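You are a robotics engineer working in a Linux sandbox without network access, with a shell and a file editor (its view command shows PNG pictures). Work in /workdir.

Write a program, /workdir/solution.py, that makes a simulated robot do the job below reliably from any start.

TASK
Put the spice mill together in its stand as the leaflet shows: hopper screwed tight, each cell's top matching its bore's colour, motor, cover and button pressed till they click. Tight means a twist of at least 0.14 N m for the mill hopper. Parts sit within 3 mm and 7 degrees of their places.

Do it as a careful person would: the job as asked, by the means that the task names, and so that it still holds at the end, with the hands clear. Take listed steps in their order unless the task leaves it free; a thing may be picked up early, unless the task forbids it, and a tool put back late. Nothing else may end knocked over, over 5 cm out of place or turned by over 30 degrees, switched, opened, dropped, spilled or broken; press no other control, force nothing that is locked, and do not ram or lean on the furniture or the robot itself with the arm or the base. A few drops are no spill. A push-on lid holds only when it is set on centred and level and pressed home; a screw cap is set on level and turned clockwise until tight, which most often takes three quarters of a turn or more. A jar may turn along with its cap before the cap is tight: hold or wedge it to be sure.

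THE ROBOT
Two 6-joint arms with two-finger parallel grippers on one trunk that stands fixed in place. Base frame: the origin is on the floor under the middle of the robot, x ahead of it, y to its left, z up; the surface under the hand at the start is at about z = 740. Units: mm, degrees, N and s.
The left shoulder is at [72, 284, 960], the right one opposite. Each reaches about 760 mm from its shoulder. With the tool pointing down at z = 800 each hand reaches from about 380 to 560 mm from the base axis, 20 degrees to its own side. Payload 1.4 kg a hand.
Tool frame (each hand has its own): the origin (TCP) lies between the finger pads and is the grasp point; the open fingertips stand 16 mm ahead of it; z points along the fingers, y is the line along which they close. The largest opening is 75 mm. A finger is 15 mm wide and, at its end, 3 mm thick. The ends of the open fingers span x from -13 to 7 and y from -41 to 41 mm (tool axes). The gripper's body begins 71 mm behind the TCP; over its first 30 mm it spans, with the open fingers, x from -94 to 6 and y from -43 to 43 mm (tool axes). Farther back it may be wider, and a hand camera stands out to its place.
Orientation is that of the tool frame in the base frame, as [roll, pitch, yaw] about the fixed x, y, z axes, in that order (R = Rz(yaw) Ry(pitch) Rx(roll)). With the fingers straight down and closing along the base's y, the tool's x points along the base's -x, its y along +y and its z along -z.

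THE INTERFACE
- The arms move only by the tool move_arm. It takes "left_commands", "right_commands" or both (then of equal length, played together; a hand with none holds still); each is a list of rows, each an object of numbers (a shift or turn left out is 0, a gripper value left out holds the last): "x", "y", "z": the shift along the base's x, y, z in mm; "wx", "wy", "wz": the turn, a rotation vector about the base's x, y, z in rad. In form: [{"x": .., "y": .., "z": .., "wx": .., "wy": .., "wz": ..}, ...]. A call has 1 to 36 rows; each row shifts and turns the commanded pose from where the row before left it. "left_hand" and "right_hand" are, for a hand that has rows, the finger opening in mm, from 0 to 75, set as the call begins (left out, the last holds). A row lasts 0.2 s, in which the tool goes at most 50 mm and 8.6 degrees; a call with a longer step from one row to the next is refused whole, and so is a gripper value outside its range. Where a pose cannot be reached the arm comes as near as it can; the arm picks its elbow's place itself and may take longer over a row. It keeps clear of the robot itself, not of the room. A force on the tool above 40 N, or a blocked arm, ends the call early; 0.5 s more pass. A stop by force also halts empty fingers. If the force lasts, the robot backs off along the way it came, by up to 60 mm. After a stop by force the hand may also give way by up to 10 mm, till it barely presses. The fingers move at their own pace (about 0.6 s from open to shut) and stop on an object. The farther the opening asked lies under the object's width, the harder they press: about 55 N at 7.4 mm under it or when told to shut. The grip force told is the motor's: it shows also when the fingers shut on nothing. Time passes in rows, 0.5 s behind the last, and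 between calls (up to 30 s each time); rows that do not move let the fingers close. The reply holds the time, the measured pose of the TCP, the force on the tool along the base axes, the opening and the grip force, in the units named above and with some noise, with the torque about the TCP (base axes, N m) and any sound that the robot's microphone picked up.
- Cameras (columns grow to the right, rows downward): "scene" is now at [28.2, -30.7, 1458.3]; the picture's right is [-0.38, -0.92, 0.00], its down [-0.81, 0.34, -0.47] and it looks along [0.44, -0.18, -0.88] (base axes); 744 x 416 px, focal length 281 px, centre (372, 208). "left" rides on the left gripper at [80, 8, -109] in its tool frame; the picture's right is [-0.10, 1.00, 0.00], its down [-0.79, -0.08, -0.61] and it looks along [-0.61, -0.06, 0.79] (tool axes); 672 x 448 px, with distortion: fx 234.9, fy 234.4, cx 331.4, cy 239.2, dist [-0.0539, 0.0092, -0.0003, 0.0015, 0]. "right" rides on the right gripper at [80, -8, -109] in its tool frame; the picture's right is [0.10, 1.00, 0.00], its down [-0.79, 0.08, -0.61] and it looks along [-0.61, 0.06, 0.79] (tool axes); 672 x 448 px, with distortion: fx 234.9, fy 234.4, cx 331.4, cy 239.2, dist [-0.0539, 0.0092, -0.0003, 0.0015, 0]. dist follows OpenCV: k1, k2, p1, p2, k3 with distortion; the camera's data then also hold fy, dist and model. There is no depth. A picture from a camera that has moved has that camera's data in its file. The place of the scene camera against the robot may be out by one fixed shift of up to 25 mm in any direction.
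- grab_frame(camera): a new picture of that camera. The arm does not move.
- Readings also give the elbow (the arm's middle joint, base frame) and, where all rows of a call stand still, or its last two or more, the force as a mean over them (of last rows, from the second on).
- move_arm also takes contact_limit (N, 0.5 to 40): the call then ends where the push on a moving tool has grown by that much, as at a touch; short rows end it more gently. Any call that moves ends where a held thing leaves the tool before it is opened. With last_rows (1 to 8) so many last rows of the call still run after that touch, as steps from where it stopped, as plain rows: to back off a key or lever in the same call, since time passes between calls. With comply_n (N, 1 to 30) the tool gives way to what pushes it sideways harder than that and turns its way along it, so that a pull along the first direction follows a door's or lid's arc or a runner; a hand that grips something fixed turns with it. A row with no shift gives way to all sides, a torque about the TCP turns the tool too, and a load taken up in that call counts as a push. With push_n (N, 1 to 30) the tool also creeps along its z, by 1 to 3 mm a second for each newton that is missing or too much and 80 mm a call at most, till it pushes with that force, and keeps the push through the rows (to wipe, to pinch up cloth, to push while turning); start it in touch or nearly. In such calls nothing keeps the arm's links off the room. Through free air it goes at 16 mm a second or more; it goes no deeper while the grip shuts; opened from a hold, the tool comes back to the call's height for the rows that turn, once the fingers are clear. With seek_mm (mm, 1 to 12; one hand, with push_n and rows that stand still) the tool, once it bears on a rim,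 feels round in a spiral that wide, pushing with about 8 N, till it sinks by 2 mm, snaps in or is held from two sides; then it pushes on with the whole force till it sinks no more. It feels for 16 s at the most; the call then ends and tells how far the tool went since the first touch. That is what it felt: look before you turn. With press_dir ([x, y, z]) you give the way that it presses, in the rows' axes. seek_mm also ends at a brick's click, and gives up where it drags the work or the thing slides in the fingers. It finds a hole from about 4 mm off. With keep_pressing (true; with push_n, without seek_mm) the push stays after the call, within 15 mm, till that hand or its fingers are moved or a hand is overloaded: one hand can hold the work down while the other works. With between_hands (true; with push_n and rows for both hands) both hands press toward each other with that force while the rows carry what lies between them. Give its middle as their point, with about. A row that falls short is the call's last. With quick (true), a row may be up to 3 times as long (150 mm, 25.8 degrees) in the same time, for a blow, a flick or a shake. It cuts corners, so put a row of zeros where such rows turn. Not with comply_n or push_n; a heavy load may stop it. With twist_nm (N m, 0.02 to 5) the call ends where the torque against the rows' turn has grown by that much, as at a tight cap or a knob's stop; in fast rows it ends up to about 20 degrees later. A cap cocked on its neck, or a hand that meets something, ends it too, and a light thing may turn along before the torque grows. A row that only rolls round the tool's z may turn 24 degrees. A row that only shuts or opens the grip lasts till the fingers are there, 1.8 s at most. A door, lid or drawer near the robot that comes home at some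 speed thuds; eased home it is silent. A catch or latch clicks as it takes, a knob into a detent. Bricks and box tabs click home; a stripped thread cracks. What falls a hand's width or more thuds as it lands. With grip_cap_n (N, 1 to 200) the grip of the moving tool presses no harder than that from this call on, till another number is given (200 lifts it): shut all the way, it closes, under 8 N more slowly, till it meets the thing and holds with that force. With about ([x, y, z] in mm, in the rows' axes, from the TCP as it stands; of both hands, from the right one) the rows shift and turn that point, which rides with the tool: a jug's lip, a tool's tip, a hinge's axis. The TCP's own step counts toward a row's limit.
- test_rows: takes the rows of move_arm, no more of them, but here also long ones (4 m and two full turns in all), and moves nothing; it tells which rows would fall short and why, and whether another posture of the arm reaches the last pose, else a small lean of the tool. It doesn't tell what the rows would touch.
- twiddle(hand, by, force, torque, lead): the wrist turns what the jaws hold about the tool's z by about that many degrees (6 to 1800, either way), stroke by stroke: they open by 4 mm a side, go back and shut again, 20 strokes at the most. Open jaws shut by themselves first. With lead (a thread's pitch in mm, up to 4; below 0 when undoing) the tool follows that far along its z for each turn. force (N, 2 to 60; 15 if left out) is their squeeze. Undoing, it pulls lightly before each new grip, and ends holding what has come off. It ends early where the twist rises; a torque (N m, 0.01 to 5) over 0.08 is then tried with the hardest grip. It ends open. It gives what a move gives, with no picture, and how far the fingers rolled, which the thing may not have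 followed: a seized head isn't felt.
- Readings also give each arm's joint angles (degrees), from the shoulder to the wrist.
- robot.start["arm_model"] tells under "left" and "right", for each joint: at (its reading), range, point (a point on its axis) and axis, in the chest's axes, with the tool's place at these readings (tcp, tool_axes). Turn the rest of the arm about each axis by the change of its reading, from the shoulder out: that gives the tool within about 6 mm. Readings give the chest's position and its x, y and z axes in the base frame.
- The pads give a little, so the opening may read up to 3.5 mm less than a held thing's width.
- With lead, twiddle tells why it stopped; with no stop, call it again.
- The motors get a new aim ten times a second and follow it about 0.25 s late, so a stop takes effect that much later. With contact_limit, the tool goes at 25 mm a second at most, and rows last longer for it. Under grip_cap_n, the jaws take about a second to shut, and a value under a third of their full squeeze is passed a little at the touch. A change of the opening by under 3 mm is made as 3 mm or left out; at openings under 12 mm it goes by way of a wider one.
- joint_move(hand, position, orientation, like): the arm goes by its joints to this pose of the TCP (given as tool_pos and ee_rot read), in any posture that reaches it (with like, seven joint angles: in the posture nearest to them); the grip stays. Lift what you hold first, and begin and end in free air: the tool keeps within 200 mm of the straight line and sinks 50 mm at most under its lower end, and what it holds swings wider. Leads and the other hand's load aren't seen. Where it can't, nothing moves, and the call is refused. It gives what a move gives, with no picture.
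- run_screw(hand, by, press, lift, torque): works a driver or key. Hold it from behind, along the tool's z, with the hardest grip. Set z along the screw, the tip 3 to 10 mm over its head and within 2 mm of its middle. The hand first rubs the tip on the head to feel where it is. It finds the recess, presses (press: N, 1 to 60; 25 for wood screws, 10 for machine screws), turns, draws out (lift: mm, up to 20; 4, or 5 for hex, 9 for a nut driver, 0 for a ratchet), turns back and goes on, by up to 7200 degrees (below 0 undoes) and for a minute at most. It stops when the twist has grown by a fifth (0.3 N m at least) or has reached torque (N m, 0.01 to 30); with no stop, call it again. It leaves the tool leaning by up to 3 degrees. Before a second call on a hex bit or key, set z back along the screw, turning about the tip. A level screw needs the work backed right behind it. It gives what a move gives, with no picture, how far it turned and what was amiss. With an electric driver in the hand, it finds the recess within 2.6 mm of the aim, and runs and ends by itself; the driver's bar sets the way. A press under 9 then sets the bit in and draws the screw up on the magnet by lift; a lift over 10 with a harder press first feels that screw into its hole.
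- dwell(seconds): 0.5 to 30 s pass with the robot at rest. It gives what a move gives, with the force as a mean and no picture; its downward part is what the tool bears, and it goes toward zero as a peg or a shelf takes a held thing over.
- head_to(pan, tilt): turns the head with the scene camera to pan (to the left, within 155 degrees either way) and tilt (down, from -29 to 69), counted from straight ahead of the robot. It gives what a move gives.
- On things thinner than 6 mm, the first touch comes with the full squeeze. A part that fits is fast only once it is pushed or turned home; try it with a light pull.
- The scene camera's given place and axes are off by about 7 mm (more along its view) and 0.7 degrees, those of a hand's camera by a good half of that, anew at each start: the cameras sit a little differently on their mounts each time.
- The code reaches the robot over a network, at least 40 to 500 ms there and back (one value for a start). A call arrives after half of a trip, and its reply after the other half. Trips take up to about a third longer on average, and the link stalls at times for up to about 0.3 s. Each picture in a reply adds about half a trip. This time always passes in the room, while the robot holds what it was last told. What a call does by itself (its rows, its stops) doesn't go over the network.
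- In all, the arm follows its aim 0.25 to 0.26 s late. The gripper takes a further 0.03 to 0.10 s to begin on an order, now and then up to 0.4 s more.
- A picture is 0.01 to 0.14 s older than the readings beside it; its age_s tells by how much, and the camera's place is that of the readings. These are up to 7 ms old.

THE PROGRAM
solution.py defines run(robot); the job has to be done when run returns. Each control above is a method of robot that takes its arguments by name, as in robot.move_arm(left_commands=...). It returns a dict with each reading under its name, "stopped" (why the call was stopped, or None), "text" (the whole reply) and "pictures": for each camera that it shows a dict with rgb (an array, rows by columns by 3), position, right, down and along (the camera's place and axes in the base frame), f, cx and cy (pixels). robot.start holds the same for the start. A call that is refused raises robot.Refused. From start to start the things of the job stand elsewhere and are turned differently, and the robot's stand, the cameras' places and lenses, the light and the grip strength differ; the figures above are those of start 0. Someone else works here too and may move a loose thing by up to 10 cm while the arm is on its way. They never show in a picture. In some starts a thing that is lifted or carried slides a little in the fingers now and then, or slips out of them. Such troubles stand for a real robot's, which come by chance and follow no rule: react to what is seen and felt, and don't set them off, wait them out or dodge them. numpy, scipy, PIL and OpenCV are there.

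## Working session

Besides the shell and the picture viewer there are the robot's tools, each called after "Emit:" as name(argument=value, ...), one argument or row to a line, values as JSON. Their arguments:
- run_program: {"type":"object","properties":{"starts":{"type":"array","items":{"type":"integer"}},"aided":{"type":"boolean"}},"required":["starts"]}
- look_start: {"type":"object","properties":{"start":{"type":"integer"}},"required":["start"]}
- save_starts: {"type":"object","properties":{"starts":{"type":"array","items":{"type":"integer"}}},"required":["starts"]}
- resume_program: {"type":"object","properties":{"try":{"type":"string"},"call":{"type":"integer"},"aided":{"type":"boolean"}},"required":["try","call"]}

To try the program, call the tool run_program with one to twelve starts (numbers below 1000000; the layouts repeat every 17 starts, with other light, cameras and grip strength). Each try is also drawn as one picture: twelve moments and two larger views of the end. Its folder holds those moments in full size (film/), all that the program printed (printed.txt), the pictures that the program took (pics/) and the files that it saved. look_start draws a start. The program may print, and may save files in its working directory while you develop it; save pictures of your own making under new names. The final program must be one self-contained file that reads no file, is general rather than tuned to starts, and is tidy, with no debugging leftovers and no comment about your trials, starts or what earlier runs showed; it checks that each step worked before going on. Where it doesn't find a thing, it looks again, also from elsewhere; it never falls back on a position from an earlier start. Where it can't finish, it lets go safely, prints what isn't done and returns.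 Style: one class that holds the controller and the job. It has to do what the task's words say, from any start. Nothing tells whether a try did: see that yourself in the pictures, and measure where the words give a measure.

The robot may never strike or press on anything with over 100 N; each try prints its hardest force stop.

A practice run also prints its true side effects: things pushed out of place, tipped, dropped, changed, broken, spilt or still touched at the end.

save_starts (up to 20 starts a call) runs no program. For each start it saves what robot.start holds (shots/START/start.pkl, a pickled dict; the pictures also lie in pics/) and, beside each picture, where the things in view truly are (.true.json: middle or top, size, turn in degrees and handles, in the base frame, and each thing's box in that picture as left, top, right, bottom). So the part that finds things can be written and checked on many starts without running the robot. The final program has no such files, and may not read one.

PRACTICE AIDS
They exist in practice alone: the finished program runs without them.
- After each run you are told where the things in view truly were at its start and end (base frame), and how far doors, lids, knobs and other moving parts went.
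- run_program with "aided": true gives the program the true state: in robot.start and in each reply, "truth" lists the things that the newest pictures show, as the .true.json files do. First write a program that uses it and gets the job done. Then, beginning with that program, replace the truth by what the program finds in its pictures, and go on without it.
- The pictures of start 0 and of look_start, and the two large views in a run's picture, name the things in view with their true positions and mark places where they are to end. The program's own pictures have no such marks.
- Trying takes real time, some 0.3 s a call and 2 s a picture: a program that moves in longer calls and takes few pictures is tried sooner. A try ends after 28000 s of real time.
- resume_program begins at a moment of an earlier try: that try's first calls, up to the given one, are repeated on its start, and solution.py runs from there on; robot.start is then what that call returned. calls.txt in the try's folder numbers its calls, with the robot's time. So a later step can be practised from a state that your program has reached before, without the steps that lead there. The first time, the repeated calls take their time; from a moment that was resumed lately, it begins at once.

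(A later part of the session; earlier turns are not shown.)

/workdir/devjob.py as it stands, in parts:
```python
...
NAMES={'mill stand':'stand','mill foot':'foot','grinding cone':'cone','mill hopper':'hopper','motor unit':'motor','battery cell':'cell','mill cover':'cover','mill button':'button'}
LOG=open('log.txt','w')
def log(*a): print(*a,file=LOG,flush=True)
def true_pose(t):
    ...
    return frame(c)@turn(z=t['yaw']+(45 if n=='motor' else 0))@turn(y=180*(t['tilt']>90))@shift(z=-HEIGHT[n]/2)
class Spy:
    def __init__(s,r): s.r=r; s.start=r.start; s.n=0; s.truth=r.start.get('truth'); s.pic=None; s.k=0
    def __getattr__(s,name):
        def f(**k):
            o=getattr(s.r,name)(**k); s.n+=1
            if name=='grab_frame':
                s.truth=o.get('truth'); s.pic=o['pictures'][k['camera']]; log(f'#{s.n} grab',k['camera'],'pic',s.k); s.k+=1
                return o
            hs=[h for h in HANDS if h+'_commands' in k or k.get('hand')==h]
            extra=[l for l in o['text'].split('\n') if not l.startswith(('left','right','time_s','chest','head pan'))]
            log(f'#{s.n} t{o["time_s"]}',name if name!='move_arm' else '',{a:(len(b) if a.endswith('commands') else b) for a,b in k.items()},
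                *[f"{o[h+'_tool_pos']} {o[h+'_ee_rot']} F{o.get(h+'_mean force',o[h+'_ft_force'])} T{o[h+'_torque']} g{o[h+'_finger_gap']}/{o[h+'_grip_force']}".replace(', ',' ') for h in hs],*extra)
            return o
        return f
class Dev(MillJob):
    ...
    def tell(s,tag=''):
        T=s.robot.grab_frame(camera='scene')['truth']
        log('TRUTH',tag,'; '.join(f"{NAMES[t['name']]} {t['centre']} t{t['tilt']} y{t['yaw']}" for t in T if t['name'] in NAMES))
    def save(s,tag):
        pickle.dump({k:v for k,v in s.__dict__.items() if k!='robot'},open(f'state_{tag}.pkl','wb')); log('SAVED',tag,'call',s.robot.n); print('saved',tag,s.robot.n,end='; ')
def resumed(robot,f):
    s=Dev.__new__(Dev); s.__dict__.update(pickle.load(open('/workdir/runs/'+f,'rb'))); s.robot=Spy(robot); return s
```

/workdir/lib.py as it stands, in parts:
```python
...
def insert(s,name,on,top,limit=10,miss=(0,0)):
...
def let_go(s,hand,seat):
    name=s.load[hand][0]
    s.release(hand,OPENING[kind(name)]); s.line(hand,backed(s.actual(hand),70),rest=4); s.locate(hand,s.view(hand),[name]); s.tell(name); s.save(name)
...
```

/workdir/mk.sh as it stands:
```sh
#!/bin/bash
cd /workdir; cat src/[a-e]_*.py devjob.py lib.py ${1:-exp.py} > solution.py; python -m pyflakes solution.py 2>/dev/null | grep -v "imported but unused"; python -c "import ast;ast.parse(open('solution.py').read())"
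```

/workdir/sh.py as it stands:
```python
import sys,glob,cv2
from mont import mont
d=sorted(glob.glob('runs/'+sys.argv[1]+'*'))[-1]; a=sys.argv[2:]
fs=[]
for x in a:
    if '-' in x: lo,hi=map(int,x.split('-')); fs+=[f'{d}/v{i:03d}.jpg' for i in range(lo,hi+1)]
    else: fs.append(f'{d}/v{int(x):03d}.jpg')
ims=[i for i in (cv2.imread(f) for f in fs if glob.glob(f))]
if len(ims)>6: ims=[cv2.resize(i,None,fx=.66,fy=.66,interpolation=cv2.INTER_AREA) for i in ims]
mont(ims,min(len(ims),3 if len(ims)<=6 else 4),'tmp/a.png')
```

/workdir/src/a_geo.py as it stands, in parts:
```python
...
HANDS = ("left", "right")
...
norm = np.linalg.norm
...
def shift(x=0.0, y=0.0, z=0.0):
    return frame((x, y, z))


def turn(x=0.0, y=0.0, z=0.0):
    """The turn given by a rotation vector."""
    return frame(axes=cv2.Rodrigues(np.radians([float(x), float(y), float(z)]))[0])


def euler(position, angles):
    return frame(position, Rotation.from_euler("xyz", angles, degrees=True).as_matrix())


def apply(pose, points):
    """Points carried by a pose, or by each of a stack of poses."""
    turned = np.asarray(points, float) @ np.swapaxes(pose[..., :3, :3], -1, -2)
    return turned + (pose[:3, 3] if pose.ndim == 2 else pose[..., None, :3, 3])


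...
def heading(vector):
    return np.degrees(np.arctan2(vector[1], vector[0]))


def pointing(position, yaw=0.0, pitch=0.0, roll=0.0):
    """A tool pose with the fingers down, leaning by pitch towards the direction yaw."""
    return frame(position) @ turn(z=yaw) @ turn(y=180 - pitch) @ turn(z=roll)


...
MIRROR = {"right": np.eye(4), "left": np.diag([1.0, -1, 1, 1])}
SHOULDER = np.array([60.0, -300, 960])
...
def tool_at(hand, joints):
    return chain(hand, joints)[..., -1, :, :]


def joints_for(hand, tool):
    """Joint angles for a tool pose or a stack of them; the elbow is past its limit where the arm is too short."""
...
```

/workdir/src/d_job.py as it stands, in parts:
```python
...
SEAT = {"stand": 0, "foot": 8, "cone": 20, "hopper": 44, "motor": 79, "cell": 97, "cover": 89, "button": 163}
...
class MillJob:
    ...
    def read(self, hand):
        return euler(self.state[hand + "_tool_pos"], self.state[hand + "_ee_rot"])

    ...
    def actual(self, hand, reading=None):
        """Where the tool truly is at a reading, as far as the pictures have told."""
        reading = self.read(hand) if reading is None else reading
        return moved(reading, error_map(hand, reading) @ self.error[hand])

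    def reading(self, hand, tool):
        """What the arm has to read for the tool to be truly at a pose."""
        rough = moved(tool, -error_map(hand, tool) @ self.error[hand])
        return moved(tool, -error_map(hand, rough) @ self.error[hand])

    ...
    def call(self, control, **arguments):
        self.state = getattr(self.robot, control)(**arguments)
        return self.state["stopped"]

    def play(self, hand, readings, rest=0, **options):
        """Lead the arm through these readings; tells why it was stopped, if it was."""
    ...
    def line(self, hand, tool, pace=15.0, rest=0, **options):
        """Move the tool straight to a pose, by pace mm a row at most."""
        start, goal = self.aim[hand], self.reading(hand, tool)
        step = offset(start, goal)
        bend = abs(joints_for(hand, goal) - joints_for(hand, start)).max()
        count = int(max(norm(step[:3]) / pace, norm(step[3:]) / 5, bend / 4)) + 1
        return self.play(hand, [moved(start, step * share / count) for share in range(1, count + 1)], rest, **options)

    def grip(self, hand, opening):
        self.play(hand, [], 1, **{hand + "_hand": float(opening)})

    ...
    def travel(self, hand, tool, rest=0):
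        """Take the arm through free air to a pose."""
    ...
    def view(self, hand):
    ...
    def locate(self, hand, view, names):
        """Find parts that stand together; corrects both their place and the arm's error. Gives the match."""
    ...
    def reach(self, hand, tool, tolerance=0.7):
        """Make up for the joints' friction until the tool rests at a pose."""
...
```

```bash
cd /workdir && cat > lg.sh <<'EOF'
#!/bin/bash
# lg.sh run-prefix [width]
d=$(ls -d /workdir/runs/$1* | tail -1)
sed -E 's/; cell \[[0-9., -]*755.0\] t90 y[-0-9.]*//g; s/\.0([], ;])/\1/g; s/the force on the tool changed by as much as was asked; the commanded pose now lies on the row.s line, as far along as the tool got/CONTACT/; s/_commands//g' $d/log.txt | cut -c1-${2:-420}
EOF
chmod +x lg.sh; ./lg.sh 012 600; cat runs/012_start10/calls.txt | tail -14 | cut -c1-200
```

```text
#1 t207.8  {'left': 15} [328.5 30.8 873.8] [179.5 0.1 133.9] F[-1.21 1.02 -0.23] T[-0.03 0 0.03] g74.9/0.1
#2 grab left pic 0
   locate ['stand', 'foot', 'hopper', 'cone'] m 0.41 moved [-1.7  0.8 -0. ] axis [-0.4 -0.2 57.3] truth [327, 31, 751] tilt 0 yaw 100 est-truth [ 0.1  0.2 -0. ] err [ 2.6  2.  -0.6 -0.4  1.2  2.1]
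#3 t211.5  {'left': 11} [325.8 32.8 822.5] [179 0.4 133.6] F[0.09 -0.13 0.52] T[0 0 0.03] g74.9/0.0
#4 t212.8  {'left': 3} [325.5 33 821.8] [179 0.4 133.4] F[-0.11 0.03 0.36] T[-0.01 0.03 0] g74.9/0.0
SAVED at_hopper call 4
#5 grab scene pic 1
TRUTH  stand [327, 31, 751] t0 y100; foot [327, 32, 770] t0 y-113; cone [326, 32, 793] t0 y-51; hopper [327, 32, 809] t0 y71; motor [608, 11, 769] t0 y109; cover [595, -222, 765] t90 y-119; button [344, -121, 747] t0 y76.0
#6 t229.7 twiddle {'hand': 'left', 'by': 120, 'force': 20, 'torque': 0.2, 'lead': 3} [325.5 29.1 822.1] [178.3 0.1 133.7] F[-1.15 1.01 0.15] T[0.04 0.03 0.01] g64.6/0.1 fingers rolled: 120 strokes: 3
#7 grab scene pic 2
TRUTH  stand [327, 31, 751] t0 y100; foot [327, 31, 770] t0 y-146; cone [327, 31, 793] t0 y-83; hopper [327, 31, 808] t0 y-49; motor [608, 11, 769] t0 y109; cover [595, -222, 765] t90 y-119; button [344, -121, 747] t0 y76.0
#8 t247.2 twiddle {'hand': 'left', 'by': 120, 'force': 20, 'torque': 0.2, 'lead': 3} [325.6 27.1 823.6] [178.8 -0.4 134.5] F[-0.25 0.64 0.69] T[-0.02 0.01 -0.02] g74.9/0.2 fingers rolled: 120 strokes: 3
#9 grab scene pic 3
TRUTH  stand [327, 31, 751] t0 y100; foot [327, 31, 770] t0 y-167; cone [327, 31, 793] t0 y-104; hopper [327, 31, 807] t0 y-168; motor [608, 11, 769] t0 y109; cover [595, -222, 765] t90 y-119; button [344, -121, 747] t0 y76.0
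#10 t264.1 twiddle {'hand': 'left', 'by': 120, 'force': 20, 'torque': 0.2, 'lead': 3} [327.9 26.8 824.1] [179.1 -0.8 135.2] F[0.04 -0.28 0.09] T[-0.01 0 -0.01] g64.2/0.1 fingers rolled: 120 strokes: 3
#11 grab scene pic 4
TRUTH  stand [327, 31, 751] t0 y100; foot [327, 31, 770] t0 y166; cone [327, 31, 793] t0 y-131; hopper [327, 31, 806] t0 y74; motor [608, 11, 769] t0 y109; cover [595, -222, 765] t90 y-119; button [344, -121, 747] t0 y76.0
#12 t281 twiddle {'hand': 'left', 'by': 120, 'force': 20, 'torque': 0.2, 'lead': 3} [327.8 29.2 825.4] [179.4 -0.9 135.7] F[0.13 0.07 0] T[-0.02 -0.02 -0.03] g63.8/0 fingers rolled: 120 strokes: 3
#13 grab scene pic 5
TRUTH  stand [327, 31, 751] t0 y100; foot [327, 31, 770] t0 y144; cone [327, 32, 793] t0 y-153; hopper [327, 31, 805] t0 y-45; motor [608, 11, 769] t0 y109; cover [595, -222, 765] t90 y-119; button [344, -121, 747] t0 y76.0
123 203.8 s grab_frame
124 207.8 s move_arm
125 208.0 s grab_frame
126 211.5 s move_arm
127 212.8 s move_arm
128 213.0 s grab_frame
129 229.7 s twiddle
130 229.9 s grab_frame
131 247.2 s twiddle
132 247.4 s grab_frame
133 264.1 s twiddle
134 264.3 s grab_frame
135 281.0 s twiddle
136 281.2 s grab_frame
```

```bash
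cd /workdir && python - <<'EOF'
import re
s=open('devjob.py').read()
s=s.replace("s.robot=Spy(robot); return s","s.robot=Spy(robot)\n    if norm(np.array(s.state['left_tool_pos']+s.state['right_tool_pos'])-(robot.start['left_tool_pos']+robot.start['right_tool_pos']))>1: s.aim={h:euler(robot.start[h+'_tool_pos'],robot.start[h+'_ee_rot']) for h in HANDS}\n    s.state=robot.start; return s")
s=s.replace("for t in T if t['name'] in NAMES))","for t in T if t['name'] in NAMES and (norm(np.array(t['centre'][:2])-s.things['stand'][:2,3])<60 or t['centre'][2]>790)))")
s=s.replace("class Spy:\n    def __init__(s,r): s.r=r; s.start=r.start; s.n=0;","class Spy:\n    def __init__(s,r): s.r=r; s.start=r.start; s.n=BASE;")
s=s.replace("LOG=open","BASE=0\nLOG=open")
open('devjob.py','w').write(s)
EOF
cat > exp.py <<'EOF'
RESUME='012_start10/state_at_hopper.pkl'; BASE=136
def script(s):
    h='left'
    for k in range(3):
        s.call('twiddle',hand=h,by=120,force=20,torque=0.2,lead=3); s.tell()
    s.aim[h]=s.read(h)
    for push in (10,20,28):
        s.grip(h,0)
        t=s.aim[h]
        s.play(h,[t@turn(z=5*i) for i in range(1,13)],2,push_n=push,twist_nm=0.25); s.tell()
        s.grip(h,70); s.line(h,s.actual(h)@turn(z=-50))
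EOF
./mk.sh
```

```text
(no output)
```

Emit:
resume_program(
  try="012_start10",
  call=136,
  aided=true,
)

```text
start 10: the program ran to its end; ended at 357 s after 21 calls; force stops 0; side effects: none; picture: runs/013_start10/film.png
truly, at the start (base frame, mm): mill stand middle [470.0, 41.0, 751.0], turned 109.0 degrees; mill foot middle [566.0, 154.0, 762.0], turned -81.0 degrees; grinding cone middle [678.0, 6.0, 773.0], turned -16.0 degrees; battery cell middle [446.0, -65.0, 755.0], turned -85.0 degrees; battery cell middle [449.0, -98.0, 755.0], turned -85.0 degrees; battery cell middle [452.0, -132.0, 755.0], turned -85.0 degrees; battery cell middle [454.0, -166.0, 755.0], turned -85.0 degrees; mill hopper middle [569.0, -117.0, 760.0], turned 89.0 degrees; motor unit middle [608.0, 11.0, 769.0], turned 109.0 degrees; mill cover middle [595.0, -222.0, 765.0], turned -119.0 degrees; mill button middle [344.0, -121.0, 747.0], turned 76.0 degrees; drive spindle middle [450.0, -483.0, 777.0], turned -90.0 degrees; food pusher middle [450.0, -619.0, 767.0], turned -90.0 degrees; paddle knob middle [450.0, -550.0, 748.0], turned 180.0 degrees; whipping paddle middle [480.0, -385.0, 769.0], turned -75.0 degrees; processor base middle [575.0, -571.0, 807.0], turned -90.0 degrees
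truly, at the end (base frame, mm): mill stand middle [327.0, 31.0, 751.0], turned 100.0 degrees; mill foot middle [327.0, 31.0, 770.0], turned -69.0 degrees; grinding cone middle [327.0, 31.0, 793.0], turned -7.0 degrees; battery cell middle [446.0, -65.0, 755.0], turned -85.0 degrees; battery cell middle [449.0, -98.0, 755.0], turned -85.0 degrees; battery cell middle [452.0, -132.0, 755.0], turned -85.0 degrees; battery cell middle [454.0, -166.0, 755.0], turned -85.0 degrees; mill hopper middle [327.0, 31.0, 804.0], turned -65.0 degrees; motor unit middle [608.0, 11.0, 769.0], turned 109.0 degrees; mill cover middle [595.0, -222.0, 765.0], turned -119.0 degrees; mill button middle [344.0, -121.0, 747.0], turned 76.0 degrees; cell rest middle [450.0, -115.0, 747.0], turned -85.0 degrees; drive spindle middle [450.0, -483.0, 777.0], turned -90.0 degrees; food pusher middle [450.0, -619.0, 767.0], turned -90.0 degrees; paddle knob middle [450.0, -550.0, 748.0], turned 180.0 degrees; whipping paddle middle [480.0, -385.0, 769.0], turned -75.0 degrees
```

```bash
cd /workdir && ./lg.sh 013 600
```

```text
#137 t298.5 twiddle {'hand': 'left', 'by': 120, 'force': 20, 'torque': 0.2, 'lead': 3} [328.2 27.6 826.3] [179 -1 136.8] F[-1.23 0.99 0.2] T[-0.02 0 0.05] g74.9/0.1 fingers rolled: 120 strokes: 3
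#138 grab scene pic 0
TRUTH  stand [327, 31, 751] t0 y100; foot [327, 32, 770] t0 y133; cone [327, 33, 793] t0 y-165; hopper [327, 32, 805] t0 y-164.0
#139 t316.1 twiddle {'hand': 'left', 'by': 120, 'force': 20, 'torque': 0.2, 'lead': 3} [328.1 29 827.8] [179.2 -1.3 137.3] F[0.36 -0.97 0.15] T[-0.03 0 0.02] g64.2/0 fingers rolled: 120 strokes: 3
#140 grab scene pic 1
TRUTH  stand [327, 31, 751] t0 y100; foot [326, 32, 770] t0 y60; cone [326, 32, 793] t0 y122; hopper [326, 32, 804] t0 y78.0
#141 t333.3 twiddle {'hand': 'left', 'by': 120, 'force': 20, 'torque': 0.2, 'lead': 3} [329.5 27.4 831.3] [179.1 -1.5 138.6] F[-0.33 0.25 0.35] T[-0.02 0.01 0.01] g64.6/0 fingers rolled: 120 strokes: 3
#142 grab scene pic 2
TRUTH  stand [327, 31, 751] t0 y100; foot [327, 32, 770] t0 y-55; cone [327, 32, 793] t0 y7; hopper [327, 32, 804] t0 y-41.0
#143 t335.2  {'left': 1, 'left_hand': 0.0} [329.3 27.4 831.3] [179.2 -1.4 138.4] F[0.96 -0.87 2.52] T[0.03 -0.1 -0.04] g49.0/50.5
#144 t336.9  {'left': 14, 'push_n': 10, 'twist_nm': 0.25} [328.7 26.9 831.3] [179 -1.4 128.1] F[-0.2 0.6 1.5] T[0.05 0.01 0.01] g49.0/51.1 stopped in row 3 (left hand): the torque grew by the amount asked; the commanded pose is now the measured one
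#145 grab scene pic 3
TRUTH  stand [327, 31, 751] t0 y100; foot [327, 32, 770] t1 y-59; cone [327, 32, 793] t1 y3; hopper [327, 32, 804] t1 y-51.0
#146 t338.4  {'left': 1, 'left_hand': 70.0} [327.9 26.8 831.1] [179 -1.4 128] F[-0.02 0.29 0.38] T[0 0 -0.02] g69.9/0.2
#147 t341.5  {'left': 12} [327.1 26.8 828.3] [178.2 -0.3 177.4] F[0.7 -0.6 -0.5] T[-0.01 -0.01 0] g69.9/0.0
#148 t343.1  {'left': 1, 'left_hand': 0.0} [326.9 26.7 828.8] [178.4 -0.3 177.6] F[-0.34 0.15 -0.03] T[-0.02 0.02 0] g49.4/51.0
#149 t344.6  {'left': 14, 'push_n': 20, 'twist_nm': 0.25} [325.4 27.7 827.3] [178.8 -1.2 167.5] F[0.8 -1 4.9] T[-0.12 -0.1 0] g49.4/50.1 stopped in row 4 (left hand): the torque grew by the amount asked; the commanded pose is now the measured one
#150 grab scene pic 4
TRUTH  stand [327, 31, 751] t0 y100; foot [327, 31, 770] t1 y-64; cone [327, 31, 793] t1 y-2; hopper [327, 31, 804] t1 y-60.0
#151 t346.4  {'left': 1, 'left_hand': 70.0} [325.5 27.9 827.7] [178.8 -1.2 167.5] F[0.61 -0.39 0.52] T[0.01 0.01 0.02] g70.3/0.0
#152 t349.6  {'left': 12} [326.1 27.7 824.9] [178.1 0.1 -142.5] F[-1.3 0.8 -0.1] T[-0.02 -0.01 -0.02] g70.3/0.0
#153 t351.2  {'left': 1, 'left_hand': 0.0} [327 27.3 825.7] [178.2 0.2 -142.4] F[-0.75 0.43 0.23] T[-0.01 0.01 -0.01] g49.8/51.7
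#154 t352.5  {'left': 14, 'push_n': 28, 'twist_nm': 0.25} [325.3 27 825.1] [178.1 -0.8 -148.2] F[1.4 -0.6 3.4] T[-0.08 -0.1 -0.01] g49.8/50.4 stopped in row 3 (left hand): the torque grew by the amount asked; the commanded pose is now the measured one
#155 grab scene pic 5
TRUTH  stand [327, 31, 751] t0 y100; foot [327, 31, 770] t0 y-69; cone [328, 31, 793] t0 y-7; hopper [327, 31, 804] t0 y-65.0
#156 t353.9  {'left': 1, 'left_hand': 70.0} [325.3 27.6 824.9] [178 -0.4 -148.3] F[0.32 -0.22 1.1] T[0.01 0.03 0.01] g69.9/0.1
#157 t357.2  {'left': 13} [326.3 30.5 822.6] [178.2 1.9 -102.6] F[0.2 0.5 -1.5] T[-0.01 0.02 -0.01] g69.9/0.1
```

```bash
cd /workdir && cat > exp.py <<'EOF'
RESUME='012_start10/state_at_hopper.pkl'; BASE=140
def script(s):
    h='left'
    s.line(h,s.actual(h)@turn(z=-70)@shift(z=4))
    s.grip(h,0)
    for push in (5,5,10,10,20,20,20,29,29,29):
        t=s.aim[h]
        s.play(h,[t@turn(z=2*i) for i in range(1,7)],3,push_n=push); s.tell()
    s.grip(h,70); s.line(h,shift(z=40)@s.actual(h)); s.line(h,s.actual(h)@turn(z=-70))
    for tw in (0.05,0.1,0.25):
        t=s.aim[h]
        s.play(h,[t@turn(z=3*i) for i in range(1,10)],0,twist_nm=tw)
EOF
./mk.sh
```

```text
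(no output)
```

Emit:
resume_program(
  try="013_start10",
  call=140,
  aided=true,
)

```text
start 10: the program ran to its end; ended at 365 s after 28 calls; force stops 0; side effects: ml hopper is still touched; picture: runs/014_start10/film.png
truly, at the start (base frame, mm): mill stand middle [470.0, 41.0, 751.0], turned 109.0 degrees; mill foot middle [566.0, 154.0, 762.0], turned -81.0 degrees; grinding cone middle [678.0, 6.0, 773.0], turned -16.0 degrees; battery cell middle [446.0, -65.0, 755.0], turned -85.0 degrees; battery cell middle [449.0, -98.0, 755.0], turned -85.0 degrees; battery cell middle [452.0, -132.0, 755.0], turned -85.0 degrees; battery cell middle [454.0, -166.0, 755.0], turned -85.0 degrees; mill hopper middle [569.0, -117.0, 760.0], turned 89.0 degrees; motor unit middle [608.0, 11.0, 769.0], turned 109.0 degrees; mill cover middle [595.0, -222.0, 765.0], turned -119.0 degrees; mill button middle [344.0, -121.0, 747.0], turned 76.0 degrees; drive spindle middle [450.0, -483.0, 777.0], turned -90.0 degrees; food pusher middle [450.0, -619.0, 767.0], turned -90.0 degrees; paddle knob middle [450.0, -550.0, 748.0], turned 180.0 degrees; whipping paddle middle [480.0, -385.0, 769.0], turned -75.0 degrees; processor base middle [575.0, -571.0, 807.0], turned -90.0 degrees
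truly, at the end (base frame, mm): mill stand middle [326.0, 32.0, 751.0], turned 99.0 degrees; mill foot middle [327.0, 32.0, 770.0], turned -36.0 degrees; grinding cone middle [328.0, 33.0, 793.0], turned 28.0 degrees; battery cell middle [446.0, -65.0, 755.0], turned -85.0 degrees; battery cell middle [449.0, -98.0, 755.0], turned -85.0 degrees; battery cell middle [452.0, -132.0, 755.0], turned -85.0 degrees; battery cell middle [454.0, -166.0, 755.0], turned -85.0 degrees; mill hopper middle [328.0, 32.0, 805.0], turned -32.0 degrees; motor unit middle [608.0, 11.0, 769.0], turned 109.0 degrees; mill cover middle [595.0, -222.0, 765.0], turned -119.0 degrees; mill button middle [344.0, -121.0, 747.0], turned 76.0 degrees; cell rest middle [450.0, -115.0, 747.0], turned -85.0 degrees; drive spindle middle [450.0, -483.0, 777.0], turned -90.0 degrees; food pusher middle [450.0, -619.0, 767.0], turned -90.0 degrees; paddle knob middle [450.0, -550.0, 748.0], turned 180.0 degrees; whipping paddle middle [480.0, -385.0, 769.0], turned -75.0 degrees
```

```bash
cd /workdir && ./lg.sh 014 600 | grep -v grab
```

```text
#141 t320.6  {'left': 17} [328.9 28.7 822] [178 0.1 -153.3] F[2.5 -1.1 -1] T[-0.05 0 -0.02] g64.2/0.1
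#142 t322.3  {'left': 1, 'left_hand': 0.0} [330.1 29.3 822.7] [178.1 0.1 -152.9] F[-0.82 0.44 0.1] T[0 -0.01 0] g49.8/50.2
#143 t324.8  {'left': 9, 'push_n': 5} [329.1 28.8 821] [178.2 -0.7 -163.9] F[-0.98 1.18 5.82] T[0 -0.14 0.06] g49.8/50.6
TRUTH  stand [327, 31, 751] t0 y100; foot [327, 32, 770] t0 y50; cone [327, 32, 793] t0 y112; hopper [328, 32, 804] t1 y67.0
#145 t327.6  {'left': 9, 'push_n': 5} [328.3 28.8 821.1] [178.4 -1.1 -175.6] F[-1.5 1.05 5.63] T[0 -0.14 0.09] g49.8/51.1
TRUTH  stand [327, 31, 751] t0 y100; foot [327, 32, 770] t0 y40; cone [327, 32, 793] t0 y102; hopper [327, 32, 804] t0 y55.0
#147 t330.4  {'left': 9, 'push_n': 10} [327.8 28.8 820.6] [178.9 -1.4 173.1] F[-0.88 -0.41 9.88] T[0.14 -0.14 0.19] g49.8/50.1
TRUTH  stand [327, 31, 751] t0 y100; foot [326, 32, 770] t0 y38; cone [326, 32, 793] t0 y100; hopper [326, 32, 804] t0 y44.0
#149 t333.4  {'left': 9, 'push_n': 10} [327.4 28.9 820.8] [179.3 -1.6 161] F[-0.45 -0.67 11.15] T[0.19 -0.14 0.14] g49.8/50.4
TRUTH  stand [327, 31, 751] t0 y100; foot [326, 32, 770] t1 y28; cone [327, 32, 793] t1 y90; hopper [327, 32, 804] t1 y32.0
#151 t336.2  {'left': 9, 'push_n': 20} [326.1 27.9 820] [179.5 -1.4 151] F[1.26 -2.45 20.32] T[0.26 -0.25 0.48] g49.8/50.7
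TRUTH  stand [327, 31, 751] t0 y100; foot [326, 32, 770] t0 y18; cone [326, 32, 793] t0 y80; hopper [326, 32, 804] t0 y22.0
#153 t339.2  {'left': 9, 'push_n': 20} [325.9 28.2 820.5] [179.7 -1.3 138.5] F[1.14 -3.02 19.95] T[0.3 -0.03 0.4] g49.8/50.7
TRUTH  stand [327, 32, 751] t0 y99; foot [326, 32, 770] t0 y6; cone [326, 32, 793] t0 y68; hopper [326, 32, 804] t0 y10.0
#155 t342  {'left': 9, 'push_n': 20} [326.2 28.6 820.2] [179.7 -1.6 126.7] F[-0.77 -2.42 19.59] T[0.22 -0.29 0.42] g49.8/50.8
TRUTH  stand [327, 32, 751] t0 y99; foot [326, 32, 770] t0 y-6; cone [326, 32, 793] t0 y56; hopper [326, 32, 804] t0 y-2.0
#157 t344.9  {'left': 9, 'push_n': 29} [324.7 31.5 814.1] [179.9 -1.9 113.7] F[-0.97 -4.96 27.14] T[0.16 -0.29 0.25] g49.8/50.4
TRUTH  stand [327, 32, 751] t0 y99; foot [326, 32, 770] t0 y-12; cone [326, 32, 793] t0 y51; hopper [326, 32, 804] t0 y-8.0
#159 t347.7  {'left': 9, 'push_n': 29} [324.9 31.9 811.7] [-179.6 -2.3 103.7] F[-2.46 -4.13 28.9] T[0.08 -0.42 0.53] g49.8/50.1
TRUTH  stand [326, 32, 751] t0 y99; foot [326, 32, 770] t0 y-17; cone [326, 32, 793] t0 y45; hopper [326, 32, 804] t0 y-13.0
#161 t350.5  {'left': 9, 'push_n': 29} [324.4 32.6 811.7] [-179.6 -2 92.4] F[-2.53 -6.08 29.38] T[0.19 -0.28 0.68] g49.4/49.3
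TRUTH  stand [326, 32, 751] t0 y99; foot [326, 32, 770] t0 y-28; cone [326, 33, 793] t0 y34; hopper [326, 33, 804] t0 y-24.0
#163 t352  {'left': 1, 'left_hand': 70.0} [329.9 29.7 798.3] [-179.2 -1.5 87.5] F[-1.09 -1.28 5.94] T[0.05 0.02 0.02] g69.5/0.0
#164 t353.1  {'left': 2} [334.7 27.3 821.1] [-178.8 -0.6 82.6] F[0.4 -1.1 -1.1] T[0.02 -0.03 0.03] g69.5/0.2
#165 t356.8  {'left': 15} [338.9 23.1 805.2] [-179.5 -0.6 146.8] F[-1.6 0.7 0.8] T[0.02 -0.01 0] g69.5/0.1
#166 t359.4  {'left': 9, 'twist_nm': 0.05} [339.1 23.6 804.4] [-178.8 -0.4 120.8] F[-0.8 0.8 -0.2] T[-0.02 -0.04 0.02] g69.5/0.1
#167 t362  {'left': 9, 'twist_nm': 0.1} [336.6 23.3 803.7] [-177.9 0.3 94] F[0.4 -0.8 0.4] T[0.03 0.02 0.03] g69.5/0.1
#168 t364.5  {'left': 9, 'twist_nm': 0.25} [335.2 24.9 803.1] [-177 0.9 66.8] F[0.3 -0.7 -0.5] T[-0.01 0.02 0.03] g69.5/0.3
```

```bash
cd /workdir && cat >> lib.py <<'EOF'
def screw(s,h):
    p=s.things['stand'][:3,3]; b=heading(p-apply(MIRROR[h],SHOULDER))
    def at(yaw,z=76): return pointing(s.things['stand'][:3,3]+[0,0,z],b+yaw,0)
    s.travel(h,at(0,130),4); s.locate(h,s.view(h),['stand','foot','hopper','cone'])
    s.line(h,at(90,110)); s.line(h,at(90),6,2)
    for k in range(5):
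        s.reach(h,at(90)); s.grip(h,0)
        st=s.play(h,[s.reading(h,at(90-7.5*i)) for i in range(1,25)],0,push_n=12,twist_nm=0.22); s.tell()
        if st: break
        s.play(h,[],3,push_n=1)
        s.grip(h,70); s.aim[h]=s.read(h); s.line(h,at(90),rest=2)
    t=s.aim[h]; s.play(h,[t@turn(z=2*i) for i in range(1,6)],3,push_n=16); s.tell()
    s.play(h,[],3,push_n=1)
    s.grip(h,70); s.aim[h]=s.read(h); s.line(h,shift(z=50)@s.actual(h),rest=2); s.tell()
    s.things['hopper']=s.things['stand']@shift(z=SEAT['hopper']); s.save('screwed')
EOF
cat > exp.py <<'EOF'
RESUME='011_start10/state_hopper.pkl'; BASE=123
def script(s):
    screw(s,'left')
    h,seat=insert(s,'motor',['hopper','foot','stand','cone'],86)
    for push in (5,12,20,28):
        s.play(h,[],5,push_n=push,press_dir=[0,0,-1]); s.tell()
    s.play(h,[],3,push_n=1,press_dir=[0,0,-1])
    let_go(s,h,seat)
EOF
./mk.sh
```

```text
(no output)
```

Emit:
resume_program(
  try="011_start10",
  call=123,
  aided=true,
)

```text
start 10: the program ran to its end; ended at 356 s after 85 calls; force stops 0; side effects: none; picture: runs/015_start10/film.png
truly, at the start (base frame, mm): mill stand middle [470.0, 41.0, 751.0], turned 109.0 degrees; mill foot middle [566.0, 154.0, 762.0], turned -81.0 degrees; grinding cone middle [678.0, 6.0, 773.0], turned -16.0 degrees; battery cell middle [446.0, -65.0, 755.0], turned -85.0 degrees; battery cell middle [449.0, -98.0, 755.0], turned -85.0 degrees; battery cell middle [452.0, -132.0, 755.0], turned -85.0 degrees; battery cell middle [454.0, -166.0, 755.0], turned -85.0 degrees; mill hopper middle [569.0, -117.0, 760.0], turned 89.0 degrees; motor unit middle [608.0, 11.0, 769.0], turned 109.0 degrees; mill cover middle [595.0, -222.0, 765.0],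 turned -119.0 degrees; mill button middle [344.0, -121.0, 747.0], turned 76.0 degrees; drive spindle middle [450.0, -483.0, 777.0], turned -90.0 degrees; food pusher middle [450.0, -619.0, 767.0], turned -90.0 degrees; paddle knob middle [450.0, -550.0, 748.0], turned 180.0 degrees; whipping paddle middle [480.0, -385.0, 769.0], turned -75.0 degrees; processor base middle [575.0, -571.0, 807.0], turned -90.0 degrees
truly, at the end (base frame, mm): mill stand middle [327.0, 31.0, 751.0], turned 100.0 degrees; mill foot middle [328.0, 29.0, 774.0], turned -136.0 degrees; grinding cone middle [331.0, 25.0, 797.0], turned -77.0 degrees; battery cell middle [446.0, -65.0, 755.0], turned -85.0 degrees; battery cell middle [449.0, -98.0, 755.0], turned -85.0 degrees; battery cell middle [452.0, -132.0, 755.0], turned -85.0 degrees; battery cell middle [454.0, -166.0, 755.0], turned -85.0 degrees; mill hopper middle [332.0, 24.0, 808.0], turned -132.0 degrees; motor unit middle [336.0, 16.0, 850.0], turned 85.0 degrees; mill cover middle [595.0, -222.0, 765.0], turned -119.0 degrees; mill button middle [344.0, -121.0, 747.0], turned 76.0 degrees; cell rest middle [450.0, -115.0, 747.0], turned -85.0 degrees; drive spindle middle [450.0, -483.0, 777.0], turned -90.0 degrees; food pusher middle [450.0, -619.0, 767.0], turned -90.0 degrees; paddle knob middle [450.0, -550.0, 748.0], turned 180.0 degrees
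saved screwed 167; saved motor_over 193; saved motor 208;
```

```bash
cd /workdir && ./lg.sh 015 330 | grep -v grab
```

```text
#124 t207.8  {'left': 15} [327.9 26.2 873.5] [179.2 0.2 133.4] F[-0.72 0.52 -0.04] T[-0.03 0.01 0.03] g74.9/0.1
   locate ['stand', 'foot', 'hopper', 'cone'] m 0.40 moved [-1.6  0.8 -0.1] axis [-0.3 -0.3 57.3] truth [327, 31, 751] tilt 0 yaw 100 est-truth [ 0.2  0.2 -0.1] err [ 2.6  2.2 -0.4 -0.6  1.2  1.3]
#126 t213.6  {'left': 21} [325.6 29.3 848.7] [-179.8 0.9 -136.7] F[0.4 -0.9 0.3] T[0.01 -0.01 0] g74.9/0.0
#127 t215.9  {'left': 8} [326.3 28.4 817.1] [-179.5 0.9 -136.5] F[-0.14 -0.15 0.71] T[-0.02 0.02 0] g74.9/0.0
#128 t217.2  {'left': 3} [325.6 28.7 815.3] [-179.5 0.9 -136.5] F[0.13 0.12 0.34] T[-0.02 -0.02 -0.03] g74.9/0.1
#129 t218.5  {'left': 3} [326.3 28.9 815.2] [-179.6 1.1 -136.3] F[-1.01 0.91 0.23] T[0.01 0.04 0.01] g74.9/0.0
#130 t220.1  {'left': 1, 'left_hand': 0.0} [326.6 28.4 815.6] [-179.8 1.1 -136.4] F[-0.74 0.48 0.45] T[0.02 0 -0.01] g49.8/50.7
#131 t225.7  {'left': 24, 'push_n': 12, 'twist_nm': 0.22} [327.4 31.8 816.2] [179.4 -2.2 43.9] F[-0.2 -1.2 13.1] T[0.11 0.38 0.02] g49.8/51.1
TRUTH  stand [327, 31, 751] t0 y100; foot [326, 32, 770] t0 y-115; cone [326, 32, 793] t0 y-53; hopper [326, 32, 807] t0 y-109.0
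#133 t227.3  {'left': 3, 'push_n': 1} [327.1 31.3 817.4] [179.3 -2.2 43.9] F[0.23 -0.62 4.37] T[0.04 0.04 -0.01] g49.8/50.8
#134 t228.4  {'left': 1, 'left_hand': 70.0} [326.7 30.4 817.1] [179.5 -1.6 43.9] F[-0.49 0.29 0.22] T[0.05 -0.03 0] g69.5/0.0
#135 t236.3  {'left': 36} [324.1 30.1 816.4] [179.6 1.4 -162.6] F[0.7 -1 -0.7] T[0.03 -0.01 -0.02] g69.5/0.1
#136 t238.7  {'left': 8} [325.2 30 816.3] [-179.6 1.7 -136.9] F[0.81 -0.33 -0.03] T[-0.01 0.05 -0.04] g69.5/0.0
#137 t240  {'left': 3} [327.2 29.1 816.4] [-179.6 1.6 -136.7] F[-1.23 0.64 0.34] T[-0.04 -0.02 0.01] g69.5/0.1
#138 t241.3  {'left': 3} [327.2 29.1 816.5] [-179.6 1.6 -136.7] F[-0.44 0.3 0.23] T[-0.03 0 -0.05] g69.5/0.1
#139 t242.7  {'left': 3} [325.5 30.4 815.1] [-179.8 1.2 -136.6] F[-0.09 -0.17 0.64] T[-0.01 0.01 0] g69.5/0.0
#140 t244.3  {'left': 1, 'left_hand': 0.0} [325.7 29.2 814.7] [-179.4 1.1 -136.1] F[0.2 -0.21 -0.13] T[-0.05 -0.03 -0.02] g49.8/51.3
#141 t249.8  {'left': 24, 'push_n': 12, 'twist_nm': 0.22} [327 31.4 813.7] [179.4 -1.5 44.1] F[-1.3 0.7 10.3] T[-0.23 0.01 0] g49.8/49.8
TRUTH  stand [327, 31, 751] t0 y100; foot [326, 31, 770] t0 y-118; cone [326, 32, 793] t0 y-57; hopper [326, 31, 806] t0 y71.0
#143 t251.5  {'left': 3, 'push_n': 1} [326.7 30.9 814.8] [179.3 -1.5 44] F[-0.46 0.11 3.74] T[-0.09 -0.01 0.02] g49.8/50.3
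#144 t252.6  {'left': 1, 'left_hand': 70.0} [325.9 32.3 813] [179.5 -1.2 43.9] F[0.07 -0.61 0.84] T[0.01 0 0] g69.5/0.0
#145 t260.5  {'left': 36} [323.7 26.8 816.4] [179.8 1.6 -162.9] F[1.4 -0.3 -0.8] T[0.02 0.02 -0.01] g69.5/0.1
#146 t262.8  {'left': 8} [324.1 26.5 815.9] [-179.8 1.6 -137] F[0.81 -1.18 -0.24] T[0.03 0 -0.06] g69.5/0.0
#147 t264.1  {'left': 3} [326.9 29.2 816.9] [-179.4 1.6 -136.4] F[0.38 -0.22 -0.27] T[0.01 0.03 0.01] g69.5/0.1
#148 t265.4  {'left': 3} [327 29.2 816.7] [-179.3 1.6 -136.4] F[-0.28 0.41 0.18] T[0.01 0 0.01] g69.5/0.1
#149 t266.8  {'left': 3} [326.3 29.8 815] [-179.7 1.5 -136.4] F[-0.7 0.43 0.26] T[0.01 0.01 -0.01] g69.5/0.0
#150 t268.4  {'left': 1, 'left_hand': 0.0} [326.3 29 815.1] [-179.6 1.4 -136.4] F[0.14 -0.07 0.88] T[-0.01 0.04 0] g49.8/51.4
#151 t273.9  {'left': 24, 'push_n': 12, 'twist_nm': 0.22} [326.3 30 815] [179.5 -1.4 44.7] F[0.1 -1.2 12.4] T[-0.18 0.07 0.15] g49.8/51.2
TRUTH  stand [327, 31, 751] t0 y100; foot [326, 31, 770] t0 y-121; cone [326, 31, 793] t0 y-59; hopper [326, 31, 804] t0 y-107.0
#153 t275.5  {'left': 3, 'push_n': 1} [326.1 29.3 816.3] [179.3 -1.5 43.9] F[0.2 -0.21 3.38] T[0.01 0.02 0.08] g49.8/51.3
#154 t276.6  {'left': 1, 'left_hand': 70.0} [325.3 29.1 816.3] [179.6 -0.9 43.8] F[-0.27 0.53 0.1] T[0.01 -0.01 0.01] g69.5/0.0
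#155 t284.7  {'left': 36} [322.8 28.3 815] [179.8 1.5 -163] F[1.3 -1.1 -0.6] T[0.03 0 -0.01] g69.5/0.1
#156 t287.2  {'left': 8} [323.1 27.9 815] [-179.7 1.6 -137.3] F[0.46 -0.63 -0.28] T[0.02 0.01 0.01] g69.5/0.1
#157 t288.5  {'left': 3} [326.7 29.2 816.3] [-179.6 1.5 -136.7] F[-0.64 0.58 -0.14] T[0.02 -0.01 -0.04] g69.5/0.0
#158 t289.8  {'left': 3} [326.7 29.2 816] [-179.6 1.5 -136.7] F[-0.65 0.61 0.67] T[0.01 -0.04 0] g69.5/0.1
#159 t291.4  {'left': 1, 'left_hand': 0.0} [327 28.7 815.9] [-179.5 1.4 -136.4] F[-0.12 -0.34 1.06] T[0.12 0.03 -0.01] g49.8/51.1
#160 t292.9  {'left': 24, 'push_n': 12, 'twist_nm': 0.22} [325.4 27.9 816] [-179.6 1.5 -149.3] F[1.2 -0.9 3.4] T[0.12 0.01 0] g49.8/50.8 stopped in row 3 (left hand): the torque grew by the amount asked; the commanded pose is now the measured one
TRUTH  stand [327, 31, 751] t0 y100; foot [327, 32, 770] t1 y-127; cone [326, 32, 793] t1 y-65; hopper [326, 32, 804] t1 y-121.0
#162 t295.5  {'left': 8, 'push_n': 16} [324.6 27.6 814.5] [-180 0.9 -157] F[0.36 1.04 15.62] T[0.43 -0.07 0.19] g49.8/50.5
TRUTH  stand [327, 31, 751] t0 y100; foot [326, 31, 770] t0 y-132; cone [326, 32, 793] t0 y-70; hopper [326, 31, 804] t1 y-128.0
#164 t297.1  {'left': 3, 'push_n': 1} [324.4 27.1 816.1] [-179.9 1.5 -158.1] F[1.25 0.09 6.54] T[0.02 0.04 0.05] g49.8/51.2
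#165 t298.2  {'left': 1, 'left_hand': 70.0} [324.7 28 816.2] [-179.9 1.4 -158.7] F[0.22 0 0.55] T[0 0 -0.02] g69.9/0.1
#166 t300.1  {'left': 6} [324 28.7 864.7] [180 1.4 -159] F[-0.02 0.03 -0.81] T[0 -0.02 0.01] g69.9/0.0
TRUTH  stand [327, 31, 751] t0 y100; foot [326, 31, 770] t0 y-133; cone [326, 32, 793] t0 y-71; hopper [326, 31, 804] t0 y-129.0
SAVED screwed call 167
#168 t301.7  {'left': 1, 'left_hand': 75.0} [323.9 28.9 865.4] [179.9 1.3 -158.9] F[0.1 0.3 -0.42] T[-0.02 0.01 0.01] g74.9/0.1
#169 t305.4  {'left': 15} [580.5 22.9 850.7] [179.8 38.5 148.9] F[-1.12 0.45 0.15] T[0.03 0.01 0.01] g74.9/0.0
   locate ['motor'] m 0.71 moved [3.7 0.2 0.1] axis [ 0.1 -0.  57.3] truth [608, 11, 769] tilt 0 yaw 109 est-truth [3.7 0.2 0.1] err [ 2.4  3.1 -1.7  0.1  0.2  0.8]
#171 t308.3  {'left': 7, 'left_hand': 72} [594.2 17.4 819] [179.7 38.1 148.8] F[-1.93 0.88 0.38] T[0.02 0.02 0.02] g71.8/0.0
   locate ['motor'] m 0.69 moved [-0.  0.  0.] axis [ 0.1  0.  57.3] truth [608, 11, 769] tilt 0 yaw 109 est-truth [3.7 0.2 0.1] err [ 2.4  3.1 -1.9  0.2  0.2  0.8]
#173 t309.9  {'left': 1} [599.4 13.6 805.8] [179.7 38.6 148.8] F[-2.4 0.6 0.6] T[0 -0.02 -0.02] g71.8/0.1
#174 t311.8  {'left': 6, 'contact_limit': 12} [603.8 10.3 786.9] [179.7 38.4 148.8] F[-1.23 0.82 0.17] T[0.01 0.03 0] g71.8/0.1
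#175 t313.2  {'left': 3} [605.6 10.3 786.7] [179.7 38.6 148.8] F[-0.75 0.23 0.49] T[0.01 0 -0.01] g71.8/0.0
#176 t314.5  {'left': 3} [606.5 10.3 787.4] [-179.9 38.6 149.5] F[-2.05 0.81 0.59] T[0.02 0.03 -0.01] g71.8/0.2
#177 t315.8  {'left': 3} [604.2 10.9 784.7] [-179.8 38.2 149.5] F[0.85 -0.39 0.11] T[0 -0.01 -0.01] g71.8/0.1
#178 t317.5  {'left': 1, 'left_hand': 0.0} [603.7 10.3 784.7] [-179.8 38.2 149.4] F[0.07 -0.09 0.01] T[0.03 0.03 0] g43.3/51.7
#179 t318.8  {'left': 3} [602.6 10.8 796.9] [-179.8 37.6 149.4] F[-0.6 0.5 -1.7] T[-0.02 -0.01 0.01] g43.3/51.2
#180 t321  {'left': 7} [588.7 18.3 849.8] [-179.9 38 149.3] F[1.9 -1.04 -0.8] T[-0.03 -0.02 0] g43.3/51.3
   load motor m 0.62 change [-0.6 -0.6  0.8 -0.1  0.1  0.3] axis [ 0.1 -0.4 57.3] truth [594, 20, 834] tilt 0 yaw 108 est-truth [ 3.3 -1.9 -0.1]
#182 t325.6  {'left': 16} [317.2 35.1 890.5] [-179.7 37.8 132.2] F[0.92 -0.79 -0.73] T[0.01 0 0] g43.3/50.7
   load motor m 0.61 change [ 0.  -0.1 -0.1  0.3 -0.2 -0.1] axis [ 0.4 -0.1 57.3] truth [320, 33, 876] tilt 1 yaw 91 est-truth [ 3.8 -0.6 -1. ]
   locate ['hopper', 'foot', 'stand', 'cone'] m 0.40 moved [ 0.2 -0.5  0. ] axis [-0.4 -0.3 57.3] truth [326, 31, 804] tilt 0 yaw -129 est-truth [ 1.1 -0.5 -0. ] err [ 1.7  2.8 -1.8  0.3  0.5  1. ]
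   rel [-4.1  2.  26.8]
#184 t327.5  {'left': 1} [318 32.9 880.2] [179.2 38 131.5] F[0.4 0.7 0.5] T[0.01 0.02 0.02] g43.3/50.5
#185 t329.1  {'left': 4} [317.1 32.3 873.1] [179.2 37.9 131.4] F[0.06 0.03 -0.12] T[0 0.01 -0.02] g43.3/51.1
#186 t330.4  {'left': 3} [320.3 33.1 873.3] [179.1 38.4 131.5] F[-0.14 -0.15 -0.09] T[0.03 0.01 -0.04] g43.3/50.6
#187 t331.9  {'left': 3} [320.7 32.5 873.6] [179.1 38.4 131.5] F[-0.79 0.93 -0.74] T[-0.01 0.02 0.04] g43.3/50.4
   load motor m 0.60 change [ 0.1  0.  -0.1 -0.  -0.  -0. ] axis [-0.4 -0.4 57.3] truth [323, 30, 859] tilt 1 yaw 91 est-truth [ 4.1  0.6 -1.1]
   locate ['hopper', 'foot', 'stand', 'cone'] m 0.37 moved [ 0.2  0.3 -0.1] axis [-0.4 -0.3 57.3] truth [326, 31, 804] tilt 0 yaw -129 est-truth [ 1.3 -0.3 -0.1] err [ 1.5  2.7 -1.6  0.3  0.4  1. ]
   rel [ 0.1  0.1 10.3]
#189 t334.4  {'left': 4} [319.7 32.5 873.1] [179.1 38.2 131.3] F[-0.64 0.41 -0.83] T[-0.01 -0.02 0.05] g43.3/50.5
#190 t335.7  {'left': 3} [321.1 33.2 873.2] [179.1 38.3 131.3] F[-0.83 0.7 -1.13] T[0.02 -0.03 0.04] g43.3/50.8
#191 t337  {'left': 3} [320.2 33.5 872.4] [179.1 38.3 131.4] F[0.53 -0.47 -0.62] T[0.01 -0.02 0.05] g43.3/50.7
#192 t338.3  {'left': 3} [319.9 33.1 872.3] [179.1 38.3 131.3] F[-0.23 0 -0.8] T[0 0.02 0] g43.3/50.8
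   load motor m 0.60 change [-0. -0.  0.  0.  0.  0.] axis [-0.4 -0.4 57.3] truth [323, 31, 858] tilt 1 yaw 91 est-truth [ 3.2  0.  -1.1]
   locate ['hopper', 'foot', 'stand', 'cone'] m 0.37 moved [ 0.  -0.4  0. ] axis [-0.3 -0.3 57.3] truth [326, 31, 804] tilt 0 yaw -129 est-truth [ 1.3 -0.7 -0.1] err [ 1.4  2.9 -1.6  0.3  0.4  1.2]
   rel [-1.1  1.   8.9]
SAVED motor_over call 193
#194 t341.6  {'left': 9, 'contact_limit': 10} [320.3 28.6 868] [-180 39 131.6] F[-0.5 -0.1 2.3] T[-0.02 0.11 -0.05] g43.3/51.1 stopped in row 8 (left hand): CONTACT
   rel [ 0.4 -4.   4.8]
TRUTH  stand [327, 31, 751] t0 y100; foot [326, 30, 771] t2 y-133; cone [326, 30, 794] t2 y-71; hopper [326, 29, 805] t2 y-129; motor [323, 26, 854] t1 y91.0
#196 t343.6  {'left': 5, 'push_n': 5, 'press_dir': [0, 0, -1]} [321 29.3 867.5] [-180 39 131.6] F[-1.37 1.11 5.49] T[-0.01 0.18 -0.08] g43.3/51.1
TRUTH  stand [327, 31, 751] t0 y100; foot [326, 30, 771] t2 y-133; cone [326, 30, 794] t2 y-71; hopper [326, 29, 805] t2 y-129; motor [324, 26, 854] t1 y91.0
#198 t345.6  {'left': 5, 'push_n': 12, 'press_dir': [0, 0, -1]} [321.7 26.9 866.9] [-179.5 39.7 131.6] F[-3.09 2.91 10.77] T[0.03 0.27 -0.04] g43.3/51.0
TRUTH  stand [327, 31, 751] t0 y100; foot [327, 30, 771] t4 y-134; cone [326, 28, 795] t4 y-72; hopper [326, 28, 805] t4 y-130; motor [324, 24, 854] t0 y90.0
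#200 t347.6  {'left': 5, 'push_n': 20, 'press_dir': [0, 0, -1]} [326.8 15.9 864.8] [-178.3 42.7 132.3] F[-3.92 3.12 15.11] T[-0.01 0.19 -0.04] g43.3/51.2
TRUTH  stand [327, 31, 751] t0 y100; foot [327, 28, 774] t12 y-135; cone [328, 22, 797] t13 y-73; hopper [328, 21, 808] t12 y-131; motor [329, 13, 853] t4 y89.0
#202 t349.7  {'left': 5, 'push_n': 28, 'press_dir': [0, 0, -1]} [338.3 2.7 860.4] [-177.5 47.4 133.4] F[-4.08 2.06 18.35] T[0.06 0.34 0.17] g43.3/50.1
TRUTH  stand [327, 31, 751] t0 y100; foot [329, 26, 777] t22 y-138; cone [332, 17, 798] t22 y-77; hopper [334, 14, 809] t22 y-134; motor [340, 0, 852] t14 y86.0
#204 t351.4  {'left': 3, 'push_n': 1, 'press_dir': [0, 0, -1]} [336.8 13.1 861.3] [179.3 44.9 131.1] F[0.14 -1.62 6.87] T[-0.11 -0.08 -0.03] g43.3/49.7
#205 t352.5  {'left': 1, 'left_hand': 72.0} [322.6 28.5 848] [179.7 39.2 131.3] F[0.19 -0.58 1.16] T[-0.02 0.01 0.03] g72.2/0.0
#206 t355.2  {'left': 10} [291 63.1 897.6] [179.7 33 131.4] F[0.29 -0.45 -0.37] T[-0.01 0.01 -0.04] g72.2/0.1
   locate ['motor'] m 0.42 moved [1.  3.  0.2] axis [-4.2  4.9 56.9] truth [336, 16, 850] tilt 11 yaw 85 est-truth [ 9.1 -2.8 -3. ] err [ 0.7  0.8 -3.3  0.3  0.3  1.6]
TRUTH motor stand [327, 31, 751] t0 y100; foot [328, 29, 774] t11 y-136; cone [331, 25, 797] t11 y-77; hopper [332, 24, 808] t11 y-132; motor [336, 16, 850] t11 y85.0
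SAVED motor call 208
```

```bash
cd /workdir && python sh.py 015 9-11 && cat > exp.py <<'EOF'
RESUME='015_start10/state_screwed.pkl'; BASE=167
def script(s):
    h='left'; D=[]
    def rec(tag): D.append((tag,s.aim[h].copy(),{k:v for k,v in s.state.items() if k!='pictures'}))
    def go(p,tag,rest=2):
        s.play(h,[p],rest); rec(tag)
    P=pointing((380,170,860),-22,38)
    s.travel(h,P,2); rec('arrive'); P=s.aim[h]; q=joints_for(h,P)
    for t in (1,2,4): s.call('dwell',seconds=t); rec('dwell')
    for j,d in enumerate((.15,.15,.15,.3,.3,.3)):
        for k in (1,2,3,4,5,6,5,4,3,2,1,0):
            go(tool_at(h,q+np.eye(6)[j]*d*k),'j%d'%j)
        s.call('dwell',seconds=3); rec('dwell')
    for k in range(6):
        d=s.random.normal(0,12,3); s.line(h,s.actual(h,shift(*d)@P),rest=2); rec('jump')
        for t in (1,3): s.call('dwell',seconds=t); rec('dwell')
    s.grip(h,0)
    for pitch in (0,38):
        P=pointing((380,200,770),-18,pitch); s.travel(h,shift(z=30)@P,2); s.line(h,P,rest=2); rec('over')
        s.line(h,shift(z=-25)@P,2,contact_limit=6); P=s.aim[h]; rec('touch')
        for d in ((0,0,-2),(0,0,-4),(0,0,-6),(0,0,-8),(2,0,-8),(-2,0,-8),(0,2,-8),(0,-2,-8),(0,0,-8),(0,0,-4),(0,0,0),(0,0,10)):
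            go(shift(*d)@P,'press',3)
    pickle.dump(D,open('D.pkl','wb'))
EOF
./mk.sh
```

```text
(no output)
```

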